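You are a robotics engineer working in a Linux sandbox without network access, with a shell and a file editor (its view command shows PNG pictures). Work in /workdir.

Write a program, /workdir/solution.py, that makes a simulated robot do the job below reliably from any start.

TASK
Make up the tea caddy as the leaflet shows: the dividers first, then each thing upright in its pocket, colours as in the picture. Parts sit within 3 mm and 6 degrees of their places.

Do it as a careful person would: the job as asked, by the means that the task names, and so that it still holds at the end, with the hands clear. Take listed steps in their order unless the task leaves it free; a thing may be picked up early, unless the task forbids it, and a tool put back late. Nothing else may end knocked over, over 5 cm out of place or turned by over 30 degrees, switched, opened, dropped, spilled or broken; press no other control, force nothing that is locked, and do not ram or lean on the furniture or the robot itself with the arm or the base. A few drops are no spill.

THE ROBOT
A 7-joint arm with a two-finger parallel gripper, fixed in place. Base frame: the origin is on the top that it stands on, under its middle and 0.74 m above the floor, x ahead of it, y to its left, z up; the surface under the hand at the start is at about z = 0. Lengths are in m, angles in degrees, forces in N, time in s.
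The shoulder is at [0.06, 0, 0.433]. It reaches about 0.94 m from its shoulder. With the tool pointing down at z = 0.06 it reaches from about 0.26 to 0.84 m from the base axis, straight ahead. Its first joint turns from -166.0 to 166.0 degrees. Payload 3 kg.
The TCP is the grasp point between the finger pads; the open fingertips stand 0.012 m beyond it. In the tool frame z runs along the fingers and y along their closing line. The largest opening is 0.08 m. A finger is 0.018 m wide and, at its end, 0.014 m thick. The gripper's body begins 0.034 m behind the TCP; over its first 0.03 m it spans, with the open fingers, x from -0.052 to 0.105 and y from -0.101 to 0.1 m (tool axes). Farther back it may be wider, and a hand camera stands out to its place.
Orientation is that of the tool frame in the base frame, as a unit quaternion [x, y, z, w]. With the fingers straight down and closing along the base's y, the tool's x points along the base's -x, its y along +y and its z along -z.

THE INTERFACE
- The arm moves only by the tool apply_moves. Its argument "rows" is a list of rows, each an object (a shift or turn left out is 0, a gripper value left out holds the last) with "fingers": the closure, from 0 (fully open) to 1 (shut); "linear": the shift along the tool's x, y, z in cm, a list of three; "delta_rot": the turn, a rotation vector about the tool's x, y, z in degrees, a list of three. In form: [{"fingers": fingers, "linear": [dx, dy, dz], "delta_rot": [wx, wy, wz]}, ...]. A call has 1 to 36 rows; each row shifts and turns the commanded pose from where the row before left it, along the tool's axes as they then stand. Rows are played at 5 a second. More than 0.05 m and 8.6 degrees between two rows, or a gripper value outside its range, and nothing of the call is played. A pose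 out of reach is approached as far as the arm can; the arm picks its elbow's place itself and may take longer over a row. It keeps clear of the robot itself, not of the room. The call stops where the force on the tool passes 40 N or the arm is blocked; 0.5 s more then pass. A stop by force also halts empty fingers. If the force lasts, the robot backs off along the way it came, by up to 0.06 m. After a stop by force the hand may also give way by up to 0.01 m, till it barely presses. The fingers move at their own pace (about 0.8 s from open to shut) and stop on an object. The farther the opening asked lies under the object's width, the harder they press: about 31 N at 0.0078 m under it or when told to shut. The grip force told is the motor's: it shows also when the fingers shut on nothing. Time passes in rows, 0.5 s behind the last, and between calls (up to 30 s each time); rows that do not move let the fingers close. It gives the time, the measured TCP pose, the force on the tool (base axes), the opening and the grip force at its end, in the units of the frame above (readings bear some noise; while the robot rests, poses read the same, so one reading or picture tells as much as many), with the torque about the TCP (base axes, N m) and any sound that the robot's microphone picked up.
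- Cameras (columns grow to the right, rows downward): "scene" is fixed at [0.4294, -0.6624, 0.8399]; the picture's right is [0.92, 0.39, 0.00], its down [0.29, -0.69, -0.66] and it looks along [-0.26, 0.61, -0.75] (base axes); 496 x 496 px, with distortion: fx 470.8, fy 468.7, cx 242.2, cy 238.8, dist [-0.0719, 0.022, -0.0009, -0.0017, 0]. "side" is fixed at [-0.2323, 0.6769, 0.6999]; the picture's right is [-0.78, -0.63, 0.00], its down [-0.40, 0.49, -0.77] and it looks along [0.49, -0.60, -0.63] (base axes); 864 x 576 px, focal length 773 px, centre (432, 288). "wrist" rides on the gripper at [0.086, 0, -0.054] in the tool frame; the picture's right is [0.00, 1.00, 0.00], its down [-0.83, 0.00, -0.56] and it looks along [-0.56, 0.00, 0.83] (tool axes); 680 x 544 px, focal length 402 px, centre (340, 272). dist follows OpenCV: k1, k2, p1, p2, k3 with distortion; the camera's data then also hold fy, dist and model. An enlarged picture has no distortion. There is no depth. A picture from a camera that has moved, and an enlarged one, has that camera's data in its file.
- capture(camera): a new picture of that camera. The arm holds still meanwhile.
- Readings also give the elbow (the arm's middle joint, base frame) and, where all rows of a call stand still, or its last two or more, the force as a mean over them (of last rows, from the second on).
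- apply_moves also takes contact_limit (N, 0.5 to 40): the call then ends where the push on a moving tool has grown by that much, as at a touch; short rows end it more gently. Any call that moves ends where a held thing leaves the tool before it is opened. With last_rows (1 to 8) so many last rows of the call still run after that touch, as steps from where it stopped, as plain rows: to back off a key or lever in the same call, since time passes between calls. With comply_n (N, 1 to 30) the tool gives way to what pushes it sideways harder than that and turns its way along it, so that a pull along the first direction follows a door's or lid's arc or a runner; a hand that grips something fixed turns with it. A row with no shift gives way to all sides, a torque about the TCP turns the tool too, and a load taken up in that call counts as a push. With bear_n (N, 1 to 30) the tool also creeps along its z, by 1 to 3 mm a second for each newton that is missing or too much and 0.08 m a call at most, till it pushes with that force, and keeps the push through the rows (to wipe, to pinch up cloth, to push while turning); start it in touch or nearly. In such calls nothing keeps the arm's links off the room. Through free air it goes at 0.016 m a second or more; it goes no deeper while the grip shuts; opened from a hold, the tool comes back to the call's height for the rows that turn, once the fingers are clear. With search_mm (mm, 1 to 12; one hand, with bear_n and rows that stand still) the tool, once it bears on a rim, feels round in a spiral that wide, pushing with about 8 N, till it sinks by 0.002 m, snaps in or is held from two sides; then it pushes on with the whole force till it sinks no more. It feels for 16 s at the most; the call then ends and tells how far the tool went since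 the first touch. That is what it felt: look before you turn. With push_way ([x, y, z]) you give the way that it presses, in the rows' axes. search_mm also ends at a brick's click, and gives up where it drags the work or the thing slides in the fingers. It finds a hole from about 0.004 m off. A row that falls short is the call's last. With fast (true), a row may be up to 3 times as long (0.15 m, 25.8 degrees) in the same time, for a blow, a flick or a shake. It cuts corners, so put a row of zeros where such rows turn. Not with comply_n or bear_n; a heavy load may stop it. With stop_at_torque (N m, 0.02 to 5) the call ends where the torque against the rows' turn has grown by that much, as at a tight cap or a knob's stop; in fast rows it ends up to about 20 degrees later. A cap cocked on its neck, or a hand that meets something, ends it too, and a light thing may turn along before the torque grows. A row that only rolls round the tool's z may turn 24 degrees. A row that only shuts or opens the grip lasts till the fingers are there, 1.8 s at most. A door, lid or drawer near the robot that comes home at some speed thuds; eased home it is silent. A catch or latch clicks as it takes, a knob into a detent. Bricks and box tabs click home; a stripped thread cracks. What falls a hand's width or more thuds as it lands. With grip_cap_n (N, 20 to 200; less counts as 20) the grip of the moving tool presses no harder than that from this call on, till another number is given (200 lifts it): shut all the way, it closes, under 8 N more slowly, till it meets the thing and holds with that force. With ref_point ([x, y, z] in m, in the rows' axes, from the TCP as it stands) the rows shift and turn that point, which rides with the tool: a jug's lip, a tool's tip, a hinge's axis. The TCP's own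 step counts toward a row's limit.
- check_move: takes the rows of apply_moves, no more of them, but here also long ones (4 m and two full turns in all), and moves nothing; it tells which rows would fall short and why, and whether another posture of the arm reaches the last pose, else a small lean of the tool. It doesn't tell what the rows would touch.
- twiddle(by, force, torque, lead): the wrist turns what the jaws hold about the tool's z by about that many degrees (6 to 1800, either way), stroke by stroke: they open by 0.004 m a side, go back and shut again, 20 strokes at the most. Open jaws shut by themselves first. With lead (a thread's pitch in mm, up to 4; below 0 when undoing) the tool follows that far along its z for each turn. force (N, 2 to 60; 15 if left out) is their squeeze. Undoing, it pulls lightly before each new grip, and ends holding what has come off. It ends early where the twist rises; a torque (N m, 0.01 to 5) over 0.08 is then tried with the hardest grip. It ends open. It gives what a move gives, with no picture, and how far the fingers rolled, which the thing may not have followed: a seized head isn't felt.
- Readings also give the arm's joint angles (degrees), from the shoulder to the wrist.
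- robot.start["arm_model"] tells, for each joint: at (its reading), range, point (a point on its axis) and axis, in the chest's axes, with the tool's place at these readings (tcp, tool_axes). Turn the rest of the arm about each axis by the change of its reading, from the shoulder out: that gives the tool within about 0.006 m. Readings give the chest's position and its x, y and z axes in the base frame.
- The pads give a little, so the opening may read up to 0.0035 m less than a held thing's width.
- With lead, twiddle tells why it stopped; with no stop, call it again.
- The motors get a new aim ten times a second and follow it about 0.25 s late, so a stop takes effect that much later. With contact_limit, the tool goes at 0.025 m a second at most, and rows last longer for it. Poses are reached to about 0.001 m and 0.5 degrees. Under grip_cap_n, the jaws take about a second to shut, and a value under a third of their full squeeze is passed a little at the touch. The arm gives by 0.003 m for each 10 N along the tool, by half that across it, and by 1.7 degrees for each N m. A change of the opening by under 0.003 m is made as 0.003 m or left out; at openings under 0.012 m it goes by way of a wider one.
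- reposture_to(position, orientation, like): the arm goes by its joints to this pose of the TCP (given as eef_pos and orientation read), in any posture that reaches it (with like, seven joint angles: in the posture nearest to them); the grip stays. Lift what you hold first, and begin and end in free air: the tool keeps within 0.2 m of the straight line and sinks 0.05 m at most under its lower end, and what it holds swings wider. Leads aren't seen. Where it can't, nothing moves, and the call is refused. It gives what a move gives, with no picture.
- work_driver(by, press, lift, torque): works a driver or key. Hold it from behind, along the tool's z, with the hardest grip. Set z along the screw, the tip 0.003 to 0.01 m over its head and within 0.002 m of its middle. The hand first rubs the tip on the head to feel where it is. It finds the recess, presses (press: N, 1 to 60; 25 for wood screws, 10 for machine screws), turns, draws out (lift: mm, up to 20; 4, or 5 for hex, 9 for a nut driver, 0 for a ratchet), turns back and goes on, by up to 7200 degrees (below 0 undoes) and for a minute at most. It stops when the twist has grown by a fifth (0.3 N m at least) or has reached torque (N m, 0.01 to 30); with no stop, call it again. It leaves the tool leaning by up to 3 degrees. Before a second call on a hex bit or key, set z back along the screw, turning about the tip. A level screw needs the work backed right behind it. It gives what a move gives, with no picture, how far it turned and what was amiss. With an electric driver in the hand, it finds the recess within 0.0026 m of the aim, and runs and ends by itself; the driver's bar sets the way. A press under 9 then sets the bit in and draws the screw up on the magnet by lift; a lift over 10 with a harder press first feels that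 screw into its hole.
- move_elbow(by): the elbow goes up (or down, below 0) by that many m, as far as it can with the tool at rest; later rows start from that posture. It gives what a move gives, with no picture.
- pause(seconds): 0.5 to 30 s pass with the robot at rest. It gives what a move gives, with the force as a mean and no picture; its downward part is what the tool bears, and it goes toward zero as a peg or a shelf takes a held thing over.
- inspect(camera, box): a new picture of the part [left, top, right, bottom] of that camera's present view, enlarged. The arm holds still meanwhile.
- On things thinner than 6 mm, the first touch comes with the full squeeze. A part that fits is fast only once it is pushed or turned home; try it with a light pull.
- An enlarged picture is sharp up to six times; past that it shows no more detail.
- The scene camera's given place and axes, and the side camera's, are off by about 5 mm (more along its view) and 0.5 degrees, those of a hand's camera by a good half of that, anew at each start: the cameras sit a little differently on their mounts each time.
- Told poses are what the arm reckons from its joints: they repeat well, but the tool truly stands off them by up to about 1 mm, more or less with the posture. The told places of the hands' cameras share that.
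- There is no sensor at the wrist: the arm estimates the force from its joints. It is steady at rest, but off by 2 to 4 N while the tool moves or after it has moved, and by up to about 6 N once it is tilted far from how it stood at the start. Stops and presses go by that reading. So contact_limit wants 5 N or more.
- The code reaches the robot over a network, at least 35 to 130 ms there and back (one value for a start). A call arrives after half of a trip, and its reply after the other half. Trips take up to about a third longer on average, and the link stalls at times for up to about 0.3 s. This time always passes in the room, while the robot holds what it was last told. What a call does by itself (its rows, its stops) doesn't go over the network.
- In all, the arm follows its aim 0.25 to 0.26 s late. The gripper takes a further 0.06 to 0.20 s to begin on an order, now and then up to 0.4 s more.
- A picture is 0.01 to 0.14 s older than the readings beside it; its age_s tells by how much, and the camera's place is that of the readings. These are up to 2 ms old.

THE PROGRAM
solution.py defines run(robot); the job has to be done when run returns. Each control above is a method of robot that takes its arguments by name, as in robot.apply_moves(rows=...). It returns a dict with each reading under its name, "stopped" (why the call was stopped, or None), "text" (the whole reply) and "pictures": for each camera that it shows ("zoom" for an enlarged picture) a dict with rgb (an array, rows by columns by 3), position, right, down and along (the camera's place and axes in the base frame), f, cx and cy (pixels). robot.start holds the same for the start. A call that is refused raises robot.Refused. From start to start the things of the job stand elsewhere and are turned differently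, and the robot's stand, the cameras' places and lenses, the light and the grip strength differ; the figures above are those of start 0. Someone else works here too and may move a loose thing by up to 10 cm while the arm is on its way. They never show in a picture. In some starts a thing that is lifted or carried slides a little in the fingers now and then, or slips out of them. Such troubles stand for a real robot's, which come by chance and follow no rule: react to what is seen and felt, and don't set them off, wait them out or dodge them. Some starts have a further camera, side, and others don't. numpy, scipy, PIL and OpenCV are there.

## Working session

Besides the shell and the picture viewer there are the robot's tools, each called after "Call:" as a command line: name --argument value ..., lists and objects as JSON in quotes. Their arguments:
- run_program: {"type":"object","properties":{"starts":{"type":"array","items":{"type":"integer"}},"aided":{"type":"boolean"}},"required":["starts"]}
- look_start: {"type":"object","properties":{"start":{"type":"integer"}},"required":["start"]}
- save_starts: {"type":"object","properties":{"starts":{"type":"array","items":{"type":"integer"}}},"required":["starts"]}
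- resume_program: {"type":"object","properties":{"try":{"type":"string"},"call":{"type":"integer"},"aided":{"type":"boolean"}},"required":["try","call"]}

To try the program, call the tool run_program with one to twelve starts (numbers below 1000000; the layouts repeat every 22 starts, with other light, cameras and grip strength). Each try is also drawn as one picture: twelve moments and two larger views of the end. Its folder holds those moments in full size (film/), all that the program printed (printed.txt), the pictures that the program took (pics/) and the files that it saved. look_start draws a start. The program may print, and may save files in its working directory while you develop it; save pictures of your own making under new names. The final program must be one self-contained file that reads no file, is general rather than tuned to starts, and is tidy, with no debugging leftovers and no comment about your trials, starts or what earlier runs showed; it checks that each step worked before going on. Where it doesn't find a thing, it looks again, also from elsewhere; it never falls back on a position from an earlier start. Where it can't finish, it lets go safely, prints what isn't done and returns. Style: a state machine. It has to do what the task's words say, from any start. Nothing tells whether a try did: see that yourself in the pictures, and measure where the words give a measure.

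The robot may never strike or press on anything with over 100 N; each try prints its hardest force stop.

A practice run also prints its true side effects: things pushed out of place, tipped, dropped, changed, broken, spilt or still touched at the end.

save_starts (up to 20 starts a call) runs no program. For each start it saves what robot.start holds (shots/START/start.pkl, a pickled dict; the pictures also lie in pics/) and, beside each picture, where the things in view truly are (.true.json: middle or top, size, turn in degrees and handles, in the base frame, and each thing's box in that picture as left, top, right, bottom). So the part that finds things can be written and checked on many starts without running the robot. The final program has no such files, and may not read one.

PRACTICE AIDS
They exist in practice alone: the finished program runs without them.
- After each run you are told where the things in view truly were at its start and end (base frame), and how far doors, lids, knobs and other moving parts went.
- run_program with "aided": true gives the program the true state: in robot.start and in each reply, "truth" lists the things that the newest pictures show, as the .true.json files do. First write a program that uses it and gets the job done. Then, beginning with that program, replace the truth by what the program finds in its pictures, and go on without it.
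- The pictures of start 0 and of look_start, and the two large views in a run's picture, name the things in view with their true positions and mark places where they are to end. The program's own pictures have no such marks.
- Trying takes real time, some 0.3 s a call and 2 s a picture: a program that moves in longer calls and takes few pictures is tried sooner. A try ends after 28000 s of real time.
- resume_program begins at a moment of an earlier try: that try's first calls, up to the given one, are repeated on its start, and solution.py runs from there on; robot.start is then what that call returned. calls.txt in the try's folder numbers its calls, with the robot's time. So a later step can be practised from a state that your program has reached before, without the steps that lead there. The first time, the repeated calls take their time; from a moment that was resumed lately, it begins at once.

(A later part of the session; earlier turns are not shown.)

Call:
run_program --starts '[3,5,10,11,12,13,15,21]' --aided true

```text
start 3: the program ran to its end; ended at 637 s after 450 calls; force stops 0; side effects: none; picture: runs/021_start3/film.png
truly, at the start (base frame, m): tea caddy middle [0.319, 0.0, 0.016], turned 89.0 degrees; long divider middle [0.39, 0.305, 0.015], turned -90.0 degrees; sugar pot lid middle [0.31, 0.235, 0.018], turned -90.0 degrees; short divider middle [0.34, 0.37, 0.015], turned -90.0 degrees; short divider middle [0.29, 0.37, 0.015], turned -90.0 degrees; purple coffee pod middle [0.202, -0.383, 0.02], turned -84.0 degrees; gold coffee pod middle [0.113, -0.329, 0.016], turned 32.0 degrees; teal coffee pod middle [0.262, -0.403, 0.02], turned -166.0 degrees; sugar pot middle [0.21, 0.235, 0.024], turned -90.0 degrees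; pod block middle [0.21, 0.367, 0.021], turned -90.0 degrees; tea cup middle [0.284, -0.197, 0.035], turned -169.0 degrees; tea cup middle [0.273, -0.31, 0.035], turned -90.0 degrees; mint tea carton middle [0.37, -0.401, 0.036], turned -90.0 degrees; breakfast tea carton middle [0.37, -0.337, 0.036], turned -90.0 degrees; camomile tea carton middle [0.37, -0.209, 0.036], turned -90.0 degrees; jasmine tea carton middle [0.37, -0.273, 0.036], turned -90.0 degrees
truly, at the end (base frame, m): tea caddy middle [0.319, 0.0, 0.016], turned 89.0 degrees; long divider middle [0.312, 0.0, 0.021], turned -91.0 degrees; sugar pot lid middle [0.347, -0.001, 0.057], turned -91.0 degrees; short divider middle [0.319, -0.059, 0.021], turned 179.0 degrees; short divider middle [0.32, 0.058, 0.021], turned 179.0 degrees; purple coffee pod middle [0.285, 0.001, 0.044], turned -84.0 degrees; gold coffee pod middle [0.284, -0.036, 0.044], turned 151.0 degrees; teal coffee pod middle [0.286, 0.036, 0.044], turned 120.0 degrees; sugar pot middle [0.347, 0.0, 0.03], turned -91.0 degrees; pod block middle [0.285, 0.0, 0.027], turned -91.0 degrees; tea cup middle [0.345, -0.093, 0.041], turned -140.0 degrees; tea cup middle [0.348, 0.092, 0.041], turned -42.0 degrees; mint tea carton middle [0.286, 0.077, 0.042], turned -91.0 degrees; breakfast tea carton middle [0.283, -0.108, 0.042], turned -90.0 degrees; camomile tea carton middle [0.284, -0.076, 0.042], turned -91.0 degrees; jasmine tea carton middle [0.286, 0.109, 0.042], turned -91.0 degrees
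                                                                                                                                                                                                                                                                                                                                                                                                                                                                              
                                                                                                                                                                                                                                                                                                                                                                                                                                                                                                                                                                                                                                                                                                                                                                                                                                                                                                                                                                                                                                                                                                                                                                                                                                                                                                                                                                                                                                                                                                                                                                                                                                                                                                                                                                                                                                                                                                                                                                                                                 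                                                              

END calls 450 pics 160 t=636 cpu=88

start 5: the program ran to its end; ended at 618 s after 474 calls; force stops 0; side effects: none; picture: runs/021_start5/film.png
truly, at the start (base frame, m): tea caddy middle [0.262, 0.106, 0.016], turned -86.0 degrees; long divider middle [0.39, 0.405, 0.015], turned -90.0 degrees; sugar pot lid middle [0.31, 0.335, 0.018], turned -90.0 degrees; short divider middle [0.34, 0.47, 0.015], turned -90.0 degrees; short divider middle [0.29, 0.47, 0.015], turned -90.0 degrees; purple coffee pod middle [0.294, -0.307, 0.02], turned -5.0 degrees; gold coffee pod middle [0.123, -0.25, 0.016], turned 85.0 degrees; teal coffee pod middle [0.195, -0.303, 0.02], turned -80.0 degrees; sugar pot middle [0.21, 0.335, 0.024], turned -90.0 degrees; pod block middle [0.21, 0.467, 0.021], turned -90.0 degrees; tea cup middle [0.273, -0.12, 0.035], turned -90.0 degrees; tea cup middle [0.273, -0.21, 0.035], turned -90.0 degrees; mint tea carton middle [0.37, -0.301, 0.036], turned -90.0 degrees; breakfast tea carton middle [0.352, -0.235, 0.036], turned 67.0 degrees; camomile tea carton middle [0.37, -0.109, 0.036], turned -90.0 degrees; jasmine tea carton middle [0.37, -0.173, 0.036], turned -90.0 degrees
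truly, at the end (base frame, m): tea caddy middle [0.298, 0.109, 0.016], turned -86.0 degrees; long divider middle [0.306, 0.11, 0.021], turned -86.0 degrees; sugar pot lid middle [0.271, 0.107, 0.057], turned -86.0 degrees; short divider middle [0.295, 0.167, 0.021], turned 4.0 degrees; short divider middle [0.303, 0.051, 0.021], turned 4.0 degrees; purple coffee pod middle [0.334, 0.112, 0.044], turned 59.0 degrees; gold coffee pod middle [0.332, 0.148, 0.044], turned -166.0 degrees; teal coffee pod middle [0.336, 0.077, 0.044], turned 118.0 degrees; sugar pot middle [0.272, 0.107, 0.03], turned -86.0 degrees; pod block middle [0.333, 0.112, 0.027], turned -86.0 degrees; tea cup middle [0.265, 0.2, 0.041], turned 7.0 degrees; tea cup middle [0.278, 0.015, 0.041], turned -56.0 degrees; mint tea carton middle [0.338, 0.034, 0.042], turned 94.0 degrees; breakfast tea carton middle [0.326, 0.22, 0.042], turned 94.0 degrees; camomile tea carton middle [0.328, 0.189, 0.042], turned 94.0 degrees; jasmine tea carton middle [0.34, 0.003, 0.042], turned 94.0 degrees
                                                                                                                                                                                                                                                                                                                                                                                                                                                                              
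                                                                                                                                                                                                                                                                                                                                                                                                                                                                                                                                                                                                                                                                                                                                                                                                                                                                                                                                                                                                                                                                                                                                                                                                                                                                                                                                                                                                                                                                                                                                                                                                                                                                                                                                                                                                                                                                                                                                                                                                                                                                               

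END calls 474 pics 164 t=618 cpu=95

start 10: the program ran to its end; ended at 707 s after 512 calls; force stops 0; side effects: none; picture: runs/021_start10/film.png
truly, at the start (base frame, m): tea caddy middle [0.308, 0.143, 0.016], turned 95.0 degrees; long divider middle [0.388, 0.472, 0.015], turned -88.0 degrees; sugar pot lid middle [0.31, 0.4, 0.018], turned -88.0 degrees; short divider middle [0.337, 0.536, 0.015], turned -88.0 degrees; short divider middle [0.287, 0.535, 0.015], turned -88.0 degrees; purple coffee pod middle [0.19, -0.155, 0.02], turned -90.0 degrees; gold coffee pod middle [0.123, -0.268, 0.016], turned -127.0 degrees; teal coffee pod middle [0.111, -0.204, 0.016], turned -138.0 degrees; sugar pot middle [0.21, 0.398, 0.024], turned -88.0 degrees; pod block middle [0.207, 0.53, 0.021], turned -88.0 degrees; tea cup middle [0.273, -0.07, 0.035], turned -90.0 degrees; tea cup middle [0.251, -0.162, 0.035], turned -90.0 degrees; mint tea carton middle [0.3, -0.257, 0.036], turned -79.0 degrees; breakfast tea carton middle [0.37, -0.187, 0.036], turned -90.0 degrees; camomile tea carton middle [0.37, -0.059, 0.036], turned -90.0 degrees; jasmine tea carton middle [0.37, -0.123, 0.036], turned -90.0 degrees
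truly, at the end (base frame, m): tea caddy middle [0.309, 0.143, 0.016], turned 95.0 degrees; long divider middle [0.302, 0.143, 0.021], turned -85.0 degrees; sugar pot lid middle [0.335, 0.146, 0.057], turned -85.0 degrees; short divider middle [0.304, 0.201, 0.021], turned -176.0 degrees; short divider middle [0.313, 0.086, 0.021], turned -175.0 degrees; purple coffee pod middle [0.275, 0.141, 0.044], turned 50.0 degrees; gold coffee pod middle [0.278, 0.104, 0.044], turned 12.0 degrees; teal coffee pod middle [0.273, 0.176, 0.044], turned -44.0 degrees; sugar pot middle [0.335, 0.146, 0.03], turned -85.0 degrees; pod block middle [0.275, 0.141, 0.027], turned 95.0 degrees; tea cup middle [0.343, 0.054, 0.041], turned -25.0 degrees; tea cup middle [0.328, 0.238, 0.041], turned 170.0 degrees; mint tea carton middle [0.268, 0.219, 0.042], turned 95.0 degrees; breakfast tea carton middle [0.283, 0.033, 0.042], turned -85.0 degrees; camomile tea carton middle [0.28, 0.065, 0.042], turned -85.0 degrees; jasmine tea carton middle [0.265, 0.25, 0.042], turned 95.0 degrees
                                                                                                                                                                                                                                                                                                                                                                                                                                                                             
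                                                                                                                                                                                                                                                                                                                                                                                                                                                                                                                                                                                                                                                                                                                                                                                                                                                                                                                                                                                                                                                                                                                                                                                                                                                                                                                                                                                                                                                                                                                                                                                                                                                                                                                                                                                                                                                                                                                                                                                                                                                                               

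END calls 512 pics 185 t=707 cpu=106

start 11: the program ran to its end; ended at 771 s after 557 calls; force stops 0; side effects: none; picture: runs/021_start11/film.png
truly, at the start (base frame, m): tea caddy middle [0.305, 0.045, 0.016], turned -98.0 degrees; long divider middle [0.384, 0.379, 0.015], turned -88.0 degrees; sugar pot lid middle [0.306, 0.306, 0.018], turned -88.0 degrees; short divider middle [0.332, 0.442, 0.015], turned -88.0 degrees; short divider middle [0.282, 0.44, 0.015], turned -88.0 degrees; purple coffee pod middle [0.11, -0.387, 0.016], turned 54.0 degrees; gold coffee pod middle [0.19, -0.318, 0.02], turned -81.0 degrees; teal coffee pod middle [0.125, -0.253, 0.016], turned 102.0 degrees; sugar pot middle [0.206, 0.303, 0.024], turned -88.0 degrees; pod block middle [0.202, 0.435, 0.021], turned -88.0 degrees; tea cup middle [0.241, -0.166, 0.035], turned 64.0 degrees; tea cup middle [0.273, -0.26, 0.035], turned -90.0 degrees; mint tea carton middle [0.264, -0.372, 0.036], turned 85.0 degrees; breakfast tea carton middle [0.334, -0.334, 0.036], turned 176.0 degrees; camomile tea carton middle [0.37, -0.159, 0.036], turned -90.0 degrees; jasmine tea carton middle [0.37, -0.223, 0.036], turned -90.0 degrees
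truly, at the end (base frame, m): tea caddy middle [0.305, 0.045, 0.016], turned -98.0 degrees; long divider middle [0.313, 0.044, 0.021], turned 82.0 degrees; sugar pot lid middle [0.279, 0.049, 0.057], turned -98.0 degrees; short divider middle [0.312, 0.102, 0.021], turned -8.0 degrees; short divider middle [0.298, -0.013, 0.021], turned -8.0 degrees; purple coffee pod middle [0.341, 0.041, 0.044], turned -133.0 degrees; gold coffee pod middle [0.345, 0.074, 0.044], turned 18.0 degrees; teal coffee pod middle [0.336, 0.004, 0.044], turned 154.0 degrees; sugar pot middle [0.279, 0.049, 0.03], turned -98.0 degrees; pod block middle [0.34, 0.04, 0.027], turned -98.0 degrees; tea cup middle [0.266, -0.043, 0.041], turned 117.0 degrees; tea cup middle [0.291, 0.14, 0.041], turned -23.0 degrees; mint tea carton middle [0.329, -0.036, 0.042], turned -98.0 degrees; breakfast tea carton middle [0.354, 0.147, 0.042], turned -97.0 degrees; camomile tea carton middle [0.35, 0.115, 0.042], turned -97.0 degrees; jasmine tea carton middle [0.325, -0.068, 0.042], turned 82.0 degrees
                                                                                                                                                                                                                                                                                                                                                                                                                                                                             
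                                                                                                                                                                                                                                                                                                                                                                                                                                                                                                                                                                                                                                                                                                                                                                                                                                                                                                                                                                                                                                                                                                                                                                                                                                                                                                                                                                                                                                                                                                                                                                                                                                                                                                                                                                                                                                                                                                                                                                                                                                                                               

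END calls 557 pics 193 t=771 cpu=112

start 12: the program ran to its end; ended at 710 s after 518 calls; force stops 0; side effects: none; picture: runs/021_start12/film.png
truly, at the start (base frame, m): tea caddy middle [0.303, 0.165, 0.016], turned -90.0 degrees; long divider middle [0.39, 0.455, 0.015], turned -90.0 degrees; sugar pot lid middle [0.31, 0.385, 0.018], turned -90.0 degrees; short divider middle [0.34, 0.52, 0.015], turned -90.0 degrees; short divider middle [0.29, 0.52, 0.015], turned -90.0 degrees; purple coffee pod middle [0.29, -0.265, 0.02], turned -64.0 degrees; gold coffee pod middle [0.123, -0.258, 0.016], turned -150.0 degrees; teal coffee pod middle [0.213, -0.192, 0.02], turned -2.0 degrees; sugar pot middle [0.21, 0.385, 0.024], turned -90.0 degrees; pod block middle [0.21, 0.517, 0.021], turned -90.0 degrees; tea cup middle [0.273, -0.07, 0.035], turned -90.0 degrees; tea cup middle [0.273, -0.16, 0.035], turned -90.0 degrees; mint tea carton middle [0.207, -0.269, 0.036], turned -81.0 degrees; breakfast tea carton middle [0.381, -0.191, 0.036], turned -160.0 degrees; camomile tea carton middle [0.37, -0.059, 0.036], turned -90.0 degrees; jasmine tea carton middle [0.37, -0.123, 0.036], turned -90.0 degrees
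truly, at the end (base frame, m): tea caddy middle [0.303, 0.165, 0.016], turned -90.0 degrees; long divider middle [0.311, 0.165, 0.021], turned -90.0 degrees; sugar pot lid middle [0.277, 0.165, 0.057], turned -90.0 degrees; short divider middle [0.303, 0.107, 0.021], turned 0.0 degrees; short divider middle [0.304, 0.224, 0.021], turned 0.0 degrees; purple coffee pod middle [0.339, 0.165, 0.044], turned 56.0 degrees; gold coffee pod middle [0.339, 0.201, 0.044], turned -71.0 degrees; teal coffee pod middle [0.339, 0.128, 0.044], turned 102.0 degrees; sugar pot middle [0.277, 0.165, 0.03], turned -90.0 degrees; pod block middle [0.339, 0.165, 0.027], turned -90.0 degrees; tea cup middle [0.278, 0.258, 0.041], turned 30.0 degrees; tea cup middle [0.276, 0.073, 0.041], turned -45.0 degrees; mint tea carton middle [0.338, 0.089, 0.042], turned 90.0 degrees; breakfast tea carton middle [0.339, 0.275, 0.042], turned -90.0 degrees; camomile tea carton middle [0.339, 0.244, 0.042], turned 90.0 degrees; jasmine tea carton middle [0.338, 0.057, 0.042], turned 90.0 degrees
                                                                                                                                                                                                                                                                                                                                                                                                                                                                             
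                                                                                                                                                                                                                                                                                                                                                                                                                                                                                                                                                                                                                                                                                                                                                                                                                                                                                                                                                                                                                                                                                                                                                                                                                                                                                                                                                                                                                                                                                                                                                                                                                                                                                                                                                                                                                                                                                                                                                                                                                                                                               

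END calls 518 pics 186 t=709 cpu=101

start 13: the program ran to its end; ended at 746 s after 550 calls; force stops 0; side effects: none; picture: runs/021_start13/film.png
truly, at the start (base frame, m): tea caddy middle [0.319, 0.156, 0.016], turned -86.0 degrees; long divider middle [0.39, 0.455, 0.015], turned -90.0 degrees; sugar pot lid middle [0.31, 0.385, 0.018], turned -90.0 degrees; short divider middle [0.34, 0.52, 0.015], turned -90.0 degrees; short divider middle [0.29, 0.52, 0.015], turned -90.0 degrees; purple coffee pod middle [0.278, -0.226, 0.02], turned -149.0 degrees; gold coffee pod middle [0.19, -0.255, 0.02], turned -90.0 degrees; teal coffee pod middle [0.19, -0.205, 0.02], turned -90.0 degrees; sugar pot middle [0.21, 0.385, 0.024], turned -90.0 degrees; pod block middle [0.21, 0.517, 0.021], turned -90.0 degrees; tea cup middle [0.244, -0.051, 0.035], turned 44.0 degrees; tea cup middle [0.273, -0.16, 0.035], turned -90.0 degrees; mint tea carton middle [0.355, -0.206, 0.036], turned -98.0 degrees; breakfast tea carton middle [0.116, -0.262, 0.032], turned -70.0 degrees; camomile tea carton middle [0.37, -0.059, 0.036], turned -90.0 degrees; jasmine tea carton middle [0.37, -0.123, 0.036], turned -90.0 degrees
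truly, at the end (base frame, m): tea caddy middle [0.319, 0.156, 0.016], turned -86.0 degrees; long divider middle [0.326, 0.156, 0.021], turned -86.0 degrees; sugar pot lid middle [0.293, 0.153, 0.057], turned -86.0 degrees; short divider middle [0.315, 0.213, 0.021], turned 4.0 degrees; short divider middle [0.323, 0.098, 0.021], turned 4.0 degrees; purple coffee pod middle [0.354, 0.158, 0.044], turned -55.0 degrees; gold coffee pod middle [0.351, 0.192, 0.044], turned 124.0 degrees; teal coffee pod middle [0.357, 0.123, 0.044], turned 4.0 degrees; sugar pot middle [0.293, 0.153, 0.03], turned -86.0 degrees; pod block middle [0.354, 0.158, 0.027], turned -86.0 degrees; tea cup middle [0.285, 0.246, 0.041], turned -122.0 degrees; tea cup middle [0.298, 0.061, 0.041], turned -12.0 degrees; mint tea carton middle [0.359, 0.08, 0.042], turned -86.0 degrees; breakfast tea carton middle [0.346, 0.265, 0.042], turned -86.0 degrees; camomile tea carton middle [0.348, 0.234, 0.042], turned -86.0 degrees; jasmine tea carton middle [0.361, 0.049, 0.042], turned -86.0 degrees
                                                                                                                                                                                                                                                                                                                                                                                                                                                                             
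                                                                                                                                                                                                                                                                                                                                                                                                                                                                                                                                                                                                                                                                                                                                                                                                                                                                                                                                                                                                                                                                                                                                                                                                                                                                                                                                                                                                                                                                                                                                                                                                                                                                                                                                                                                                                                                                                                                                                                                                                                                                               

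END calls 550 pics 193 t=746 cpu=107

start 15: the program ran to its end; ended at 628 s after 472 calls; force stops 0; side effects: none; picture: runs/021_start15/film.png
truly, at the start (base frame, m): tea caddy middle [0.295, -0.005, 0.016], turned -86.0 degrees; long divider middle [0.39, 0.305, 0.015], turned -90.0 degrees; sugar pot lid middle [0.31, 0.235, 0.018], turned -90.0 degrees; short divider middle [0.34, 0.37, 0.015], turned -90.0 degrees; short divider middle [0.29, 0.37, 0.015], turned -90.0 degrees; purple coffee pod middle [0.242, -0.396, 0.02], turned -119.0 degrees; gold coffee pod middle [0.112, -0.412, 0.016], turned -76.0 degrees; teal coffee pod middle [0.113, -0.321, 0.016], turned -176.0 degrees; sugar pot middle [0.21, 0.235, 0.024], turned -90.0 degrees; pod block middle [0.21, 0.367, 0.021], turned -90.0 degrees; tea cup middle [0.24, -0.221, 0.035], turned 96.0 degrees; tea cup middle [0.273, -0.31, 0.035], turned -90.0 degrees; mint tea carton middle [0.37, -0.401, 0.036], turned -90.0 degrees; breakfast tea carton middle [0.37, -0.337, 0.036], turned -90.0 degrees; camomile tea carton middle [0.37, -0.209, 0.036], turned -90.0 degrees; jasmine tea carton middle [0.37, -0.273, 0.036], turned -90.0 degrees
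truly, at the end (base frame, m): tea caddy middle [0.295, -0.005, 0.016], turned -86.0 degrees; long divider middle [0.303, -0.004, 0.021], turned -86.0 degrees; sugar pot lid middle [0.268, -0.007, 0.057], turned 94.0 degrees; short divider middle [0.29, 0.053, 0.021], turned 4.0 degrees; short divider middle [0.3, -0.062, 0.021], turned 4.0 degrees; purple coffee pod middle [0.33, -0.001, 0.044], turned -70.0 degrees; gold coffee pod middle [0.327, 0.033, 0.044], turned -87.0 degrees; teal coffee pod middle [0.332, -0.037, 0.044], turned -52.0 degrees; sugar pot middle [0.268, -0.007, 0.03], turned -86.0 degrees; pod block middle [0.33, -0.002, 0.027], turned -85.0 degrees; tea cup middle [0.261, 0.085, 0.041], turned 161.0 degrees; tea cup middle [0.276, -0.099, 0.041], turned -146.0 degrees; mint tea carton middle [0.336, -0.078, 0.042], turned -86.0 degrees; breakfast tea carton middle [0.321, 0.107, 0.042], turned -86.0 degrees; camomile tea carton middle [0.323, 0.076, 0.042], turned -86.0 degrees; jasmine tea carton middle [0.338, -0.11, 0.042], turned -86.0 degrees
                                                                                                                                                                                                                                                                                                                                                                                                                                                                              
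                                                                                                                                                                                                                                                                                                                                                                                                                                                                                                                                                                                                                                                                                                                                                                                                                                                                                                                                                                                                                                                                                                                                                                                                                                                                                                                                                                                                                                                                                                                                                                                                                                                                                                                                                                                                                                                                                                                                                                                                                                                                               

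END calls 472 pics 164 t=628 cpu=96

start 21: the program ran to its end; ended at 754 s after 582 calls; force stops 0; side effects: none; picture: runs/021_start21/film.png
truly, at the start (base frame, m): tea caddy middle [0.308, -0.085, 0.016], turned 45.0 degrees; long divider middle [0.598, 0.046, 0.015], turned -135.0 degrees; sugar pot lid middle [0.491, 0.053, 0.018], turned -135.0 degrees; short divider middle [0.608, 0.127, 0.015], turned -135.0 degrees; short divider middle [0.573, 0.163, 0.015], turned -135.0 degrees; purple coffee pod middle [-0.004, -0.288, 0.02], turned -55.0 degrees; gold coffee pod middle [0.036, -0.38, 0.02], turned 52.0 degrees; teal coffee pod middle [-0.051, -0.22, 0.016], turned 164.0 degrees; sugar pot middle [0.421, 0.124, 0.024], turned -135.0 degrees; pod block middle [0.514, 0.217, 0.021], turned -135.0 degrees; tea cup middle [0.157, -0.235, 0.035], turned 118.0 degrees; tea cup middle [0.086, -0.329, 0.035], turned -29.0 degrees; mint tea carton middle [0.084, -0.439, 0.036], turned -135.0 degrees; breakfast tea carton middle [0.129, -0.394, 0.036], turned -135.0 degrees; camomile tea carton middle [0.22, -0.303, 0.036], turned -135.0 degrees; jasmine tea carton middle [0.175, -0.349, 0.036], turned -135.0 degrees
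truly, at the end (base frame, m): tea caddy middle [0.308, -0.085, 0.016], turned 45.0 degrees; long divider middle [0.304, -0.08, 0.021], turned -135.0 degrees; sugar pot lid middle [0.329, -0.106, 0.057], turned -135.0 degrees; short divider middle [0.349, -0.043, 0.021], turned 135.0 degrees; short divider middle [0.268, -0.127, 0.021], turned 135.0 degrees; purple coffee pod middle [0.284, -0.06, 0.044], turned 65.0 degrees; gold coffee pod middle [0.26, -0.086, 0.044], turned 7.0 degrees; teal coffee pod middle [0.626, 0.091, 0.02], turned 179.0 degrees; sugar pot middle [0.328, -0.105, 0.03], turned -135.0 degrees; pod block middle [0.284, -0.061, 0.027], turned 45.0 degrees; tea cup middle [0.263, -0.17, 0.041], turned 149.0 degrees; tea cup middle [0.393, -0.038, 0.041], turned 47.0 degrees; mint tea carton middle [0.338, -0.006, 0.042], turned 46.0 degrees; breakfast tea carton middle [0.207, -0.137, 0.042], turned -135.0 degrees; camomile tea carton middle [0.23, -0.115, 0.042], turned 45.0 degrees; jasmine tea carton middle [0.361, 0.018, 0.042], turned 45.0 degrees
                                                                                                                                                                                                                                                                                                                                                                                                                                                                              
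                                                                                                                                                                                                                                                                                                                                                                                                                                                                                                                                                                                                                                                                                                                                                                                                                                                                                                                                                                                                                                                                                                                                                                                                                                                                                                                                                                                                                                                                                                                                                                                                                                                                                                                                                                                                                                                                                                                                                                                                                                                                               

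END calls 582 pics 196 t=754 cpu=91
```

```bash
cd /workdir; python3 summ.py runs/021* | grep -v "caddy sup \[0.4" | cut -c1-190
```

```text
== runs/021_start10
   left divider None  facing 0.0
   right divider None  facing 0.0
   FIND  #24 t=34 cpu=26
   INSERT long divider #75 circles 1.2@19.8 1.8@19.8 2.4@19.2 3.0@18.6
   APPROACH left divider #92 |  p33 left divider sup [0.65 0.76] len 289 moved [ 2.36 -1.91 1.07 -0.28] err [-0.11 0.81 -0.66] yaw -0.44 tilt 0.00/0
   plan right cup grip [ 0.  0. 60.] yaw 195 lean -0 cost 183 spot
   ALIGN green carton #383 |  p139 held sup [0.38 0.39 0.44 0.38 0.32 0.39 0.2 0.16] gap 47.3 d [-1.08 0.44 0.17 -0.26 0.3 -0.19] err [ 1.55 1.36 -1.93] yaw -0.25 tilt 0.33/0 was [-1.04, 0.4
   APPROACH lid #423 |  p153 lid sup [0.86 0.86] len 404 moved [ 2.33 -0.49 -0.84 -0.26] err [ 1.36 1.96 -0.65] yaw 0.52 tilt 0.02/0
   The tea caddy is made up. 
   FINAL OK worst 2.5 
   END calls 512 pics 185 t=707 cpu=106 refused 1
== runs/021_start11
   right cup None
   FIND  #23 t=31 cpu=27
   ALIGN green carton #345 |  p121 held sup [0.38 0.38 0.41 0.27 0.3 0.39 0.14 0.16] gap 47.3 d [-0.31 0.12 0.06 -0.34 0.08 0.09] err [-0.78 0.4 -1.24] yaw 0.18 tilt 0.40/0 was [-0.3, 0.12, 
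   APPROACH sugar pot #357 |  p126 sugar pot sup [0.46 0.46] len 671 moved [-0.21 0.16 -0.02 0.07] err [-1.47 0.12 -0.69] yaw -0.12 tilt 0.07/0
   ALIGN sugar pot #371 |  p131 held sup [0.39 0.44 0.18 0.25 0.29 0.3 0.2 0.25] gap 73.5 d [-0.41 -0.06 0.62 0.09 -0.21 -0.01] err [-2.29 0.38 -0.58] yaw 0.31 tilt 0.19/0 was [-0.6, -0.27, 
   ALIGN left cup #425 |  p150 held sup [0.32 0.38 0.23 0.28 0.35 0.22 0.25 0.05] gap 54.9 d [-0.31 -0.2 -0.12 -0.06 -0.19 0.07] err [-0.98 -0.17 -0.97] yaw 0.00 tilt 0.21/0 was [-0.61, -0.2
   ALIGN left cup #425 |  p151 held sup [0.28 0.32 0.19 0.26 0.32 0.2 0.13 0.06] gap 54.9 d [-0.26 -0.14 -0.14 -0.07 -0.19 0.07] err [-0.57 -0.13 -0.42] yaw 0.00 tilt 0.37/1 was [-0.31, -0.2
   RELEASE left cup #434 |  p154 left cup sup [0.42 0.42] len 391 moved [-0.19 -0.53 0.02 -0. ] err [-1.39 0.11 -0.23] yaw 0.00 tilt 0.27/0
   ALIGN right cup #451 |  p161 held sup [0.43 0.44 0.19 0.18 0.38 0.3 0.18 0.1 ] gap 56.0 d [ 0.34 0.05 0.14 -0.24 -0.14 0.25] err [-1.51 -0.44 -0.11] yaw 0.00 tilt 0.18/0 was [0.16, -0.02,
   RELEASE right cup #460 |  p164 right cup sup [0.37 0.38] len 381 moved [0. 0. 0. 0.] err [-1.64 -0.65 -0.57] yaw 0.00 tilt 0.13/0
   RELEASE right cup #460 > right cup: not where it was put 
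   FIND  #464 t=636 cpu=95
   FIND  #506 t=692 cpu=101
    insp long divider sup 0.35 len 295 off [ 0.55 1.24 -0.01 -0.65 -0.07 -0.57]
    insp sugar pot sup 0.53 len 483 off [-2.22 0.73 0.38 1.24 -0.58 0.2 ]
    insp sugar pot sup 0.50 len 483 off [-2.48 0.8 0.55 1.18 -0.49 0.26]
   Not in place: right cup 
   FINAL OK worst 1.8 
   END calls 557 pics 193 t=771 cpu=112 refused 8
== runs/021_start12
   right divider None  facing 0.0
   FIND  #24 t=33 cpu=25
   ALIGN left divider #103 |  p35 held sup [0.77 0.91] gap 4.1 d [-0.12 -0.38 1.51 -0.64 -1.1 0. ] err [-0.25 2.06 0.4 ] yaw 0.23 tilt 1.70/2 was [0.02, -0.58, 0.51, -0.15, 0.21, 0.07]
   INSERT left divider #107 circles 1.2@19.8
   ALIGN right divider #134 |  p46 held sup [0.75 0.9 ] gap 4.1 d [-0.41 -0.49 0.54 -0.46 -1.68 0.02] err [-0.62 1.79 0.19] yaw -0.05 tilt 2.10/2 was [-0.19, -0.5, 0.39, -0.8, 0.09, 0.02]
   ALIGN gold pod #218 |  p77 held sup [0.74 0.86] gap 31.8 d [ 0.38 -0.52 0.09 -0.26 1.14 0.28] err [-0.97 1.21 -0.22] yaw 0.00 tilt 0.92/1 was [0.05, -0.66, -0.42, 0.0, 0.14, 0.33]
   GRASP red carton #264 |  p95 held sup [0.86 0.87] gap 47.3 d [-1.78 -0.97 0.25 0.3 -0.19 0.03] err [-1.28 1.39 -0.66] yaw 0.47 tilt 0.16/0 was None
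   INSERT red carton #277 |  p102 held sup [0.88 0.89] gap 47.3 d [-2.38 -0.89 0.21 0.2 -0.79 0.1 ] err [-0.52 0.5 -0.54] yaw -0.12 tilt 0.94/1 was [-1.71, -0.98, 0.21, 0.28, -0.15, -0.04]
   INSERT red carton #277 circles 1.2@19.8
   ALIGN yellow carton #302 |  p110 held sup [0.39 0.41 0.36 0.24 0.4 0.4 0.16 0.17] gap 47.3 d [-0.31 -0.77 0.26 0.09 -0.09 0.15] err [-0.2 0.84 -0.39] yaw -0.26 tilt 0.23/0 was [-0.17, -0.
   RELEASE right cup #477 > right cup: not in its place 
    insp sugar pot sup 0.54 len 514 off [-3.06 1.44 0.84 -0.52 1.98 0.19]
   The tea caddy is made up. 
   FINAL OK worst 2.5 
   END calls 518 pics 186 t=709 cpu=101 refused 3
== runs/021_start13
   left divider None  facing 0.0
   right divider None  facing 0.0
   pod block None
   FIND  #23 t=31 cpu=27
   GRASP long divider #62 |  p22 held sup [0.57 0.78] gap 4.0 d [-0.2 -0.21 0.18 -0.25 -1.85 0.11] err [-0.08 0.52 0.83] yaw -0.17 tilt 2.02/0 was [0.26, -0.06, -0.13, 0.01, 0.12, -0.04]
   ALIGN right divider #127 |  p44 held sup [0.54 0.9 ] gap 4.0 d [ 0.13 -0.31 1.32 0.51 -1.56 0.11] err [ 0.83 0.63 -0.47] yaw 0.05 tilt 1.60/2 was [0.12, -0.26, 0.07, 0.48, -0.17, 0.1]
   ALIGN pod block #155 |  p53 held sup [0.19 0.66] gap 37.9 d [-0.97 -0.05 3.77 -0.17 -0.71 -0.11] err [ 0.58 -0.09 -0.97] yaw 0.28 tilt 1.04/1 was [0.21, 0.01, 0.16, -0.19, 0.13, -0.14]
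   INSERT blue carton #324 circles 1.2@19.8
   ALIGN green carton #350 |  p126 held sup [0.34 0.35 0.35 0.21 0.35 0.21 0.15 0.16] gap 47.1 d [-0.47 0.1 0.19 -0.19 0.13 0.05] err [ 0.92 2.2 -1.78] yaw 0.36 tilt 0.09/0 was [-0.34, 0.15,
   RELEASE lid #415 > lid: not in its place 
   APPROACH left cup #445 |  p161 left cup sup [0.06 0.06] len 418 moved [0. 0. 0. 0.] err [46.75 42.58 0.04] yaw 0.00 tilt 0.08/0
   APPROACH left cup #445 > left cup: not where it was 
   FIND  #453 t=601 cpu=82
   GRASP right cup #498 | #503 apply_moves stopped: stopped in row 4: the held thing left the tool; the commanded pose is now the measured one z=0.1393 F=[-0.6, 0.7, 0.7] gap=0.0000
   GRASP right cup #498 > right cup: it did not come up 
   FIND  #505 t=680 cpu=95
   ALIGN right cup #527 |  p186 held sup [0.43 0.44 0.22 0.18 0.43 0.36 0.17 0.16] gap 56.3 d [ 0.01 -0.04 -0.04 -0.07 -0.14 -0.02] err [ 0.73 0.3 -0.66] yaw 0.00 tilt 0.55/0 was [0.03, -0.2
   The tea caddy is made up. 
   FINAL OK worst 1.9 
   END calls 550 pics 193 t=746 cpu=107 refused 4
== runs/021_start15
   teal pod None
   FIND  #23 t=31 cpu=26
   ALIGN left divider #81 |  p27 held sup [0.55 0.91] gap 4.1 d [-1.21 0.05 3.29 -0.83 -2.38 -0.06] err [-0.17 0.44 -0.34] yaw 0.49 tilt 2.63/3 was [-0.5, -0.13, -0.27, -0.36, 0.09, 0.04]
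   ALIGN yellow carton #285 |  p98 held sup [0.35 0.36 0.36 0.32 0.35 0.35 0.15 0.19] gap 47.1 d [-0.76 -0.43 0.32 0.15 -0.22 -0.04] err [ 0.36 -1.93 -1.29] yaw 0.28 tilt 0.17/0 was [-0.71, 
   The tea caddy is made up. 
   FINAL OK worst 2.4 
   END calls 472 pics 164 t=628 cpu=96 refused 9
== runs/021_start21
   APPROACH teal pod #196 |  p68 teal pod sup [0.77 0.85] len 95 moved [-2.51 1.28 -0.3 0. ] err [ 0.11 -2.1 1.17] yaw 0.00 tilt 0.03/0
   RELEASE teal pod #219 |  p77 teal pod sup [0.27 0.33] len 88 moved [0. 0. 0. 0.] err [ -0.37 -2.51 -68.26] yaw 0.00 tilt 0.18/0
   RELEASE teal pod #219 > teal pod: not where it was put 
   FIND  #223 t=309 cpu=50
   FIND  #267 t=366 cpu=54
   CARRY yellow carton #351 > yellow carton: no way to its place 
   ALIGN yellow carton #396 |  p130 held sup [0.38 0.4 0.33 0.41 0.39 0.4 0.19 0.16] gap 46.9 d [-0.7 -0.09 0.26 0.05 -0.09 -0.13] err [ 0.65 -0.77 -1.63] yaw 0.28 tilt 0.36/0 was [-0.6, -0.
   ALIGN lid #508 |  p169 held sup [0.68 0.79] gap 16.8 d [ 0.46 -0.19 0.28 0.27 -0.24 -0.35] err [-0.29 -0.9 0.03] yaw 0.36 tilt 0.37/0 was [-0.22, -0.13, 0.29, 0.45, 0.02, -0.32]
   Not in place: teal pod 
   FINAL BAD teal pod 342.5 mm 0 deg tilt 180 worst 342.5 
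   END calls 582 pics 196 t=754 cpu=91 refused 18
== runs/021_start3
   ALIGN long divider #40 |  p13 held sup [0.52 0.81] gap 4.0 d [-0.32 -0.01 2.14 0.2 0.02 -0.05] err [ 1.71 -0.58 -0.6 ] yaw 0.19 tilt 0.66/0 was [-0.31, 0.05, -0.37, -0.13, -0.07, 0.05]
    insp sugar pot sup 0.60 len 531 off [ 3.49 0. -0.44 -0.9 1.21 -0.09]
   The tea caddy is made up. 
   FINAL OK worst 1.4 
   END calls 450 pics 160 t=636 cpu=88 refused 2
== runs/021_start5
   plan caddy grip [ 0. 64. 32.] yaw 180 lean -0 cost 251 spot
   SLIDE caddy #32 t=66 cpu=26
   ALIGN long divider #52 |  p16 held sup [0.46 0.69] gap 4.4 d [ 0.09 -0.11 2.09 -0.82 -0.22 0.11] err [ 0.37 -0.49 -0.74] yaw 0.14 tilt 0.56/0 was [0.22, -0.19, 0.0, -0.42, -0.06, 0.14]
   ALIGN yellow carton #275 |  p98 held sup [0.4 0.41 0.4 0.21 0.31 0.41 0.16 0.21] gap 47.6 d [ 0.19 -0.53 0.67 0.2 0.17 0.26] err [-0.59 -0.95 -1.07] yaw -0.10 tilt 0.40/0 was [0.22, -0.5,
   The tea caddy is made up. 
   FINAL OK worst 2.2 
   END calls 474 pics 164 t=618 cpu=95 refused 11
```

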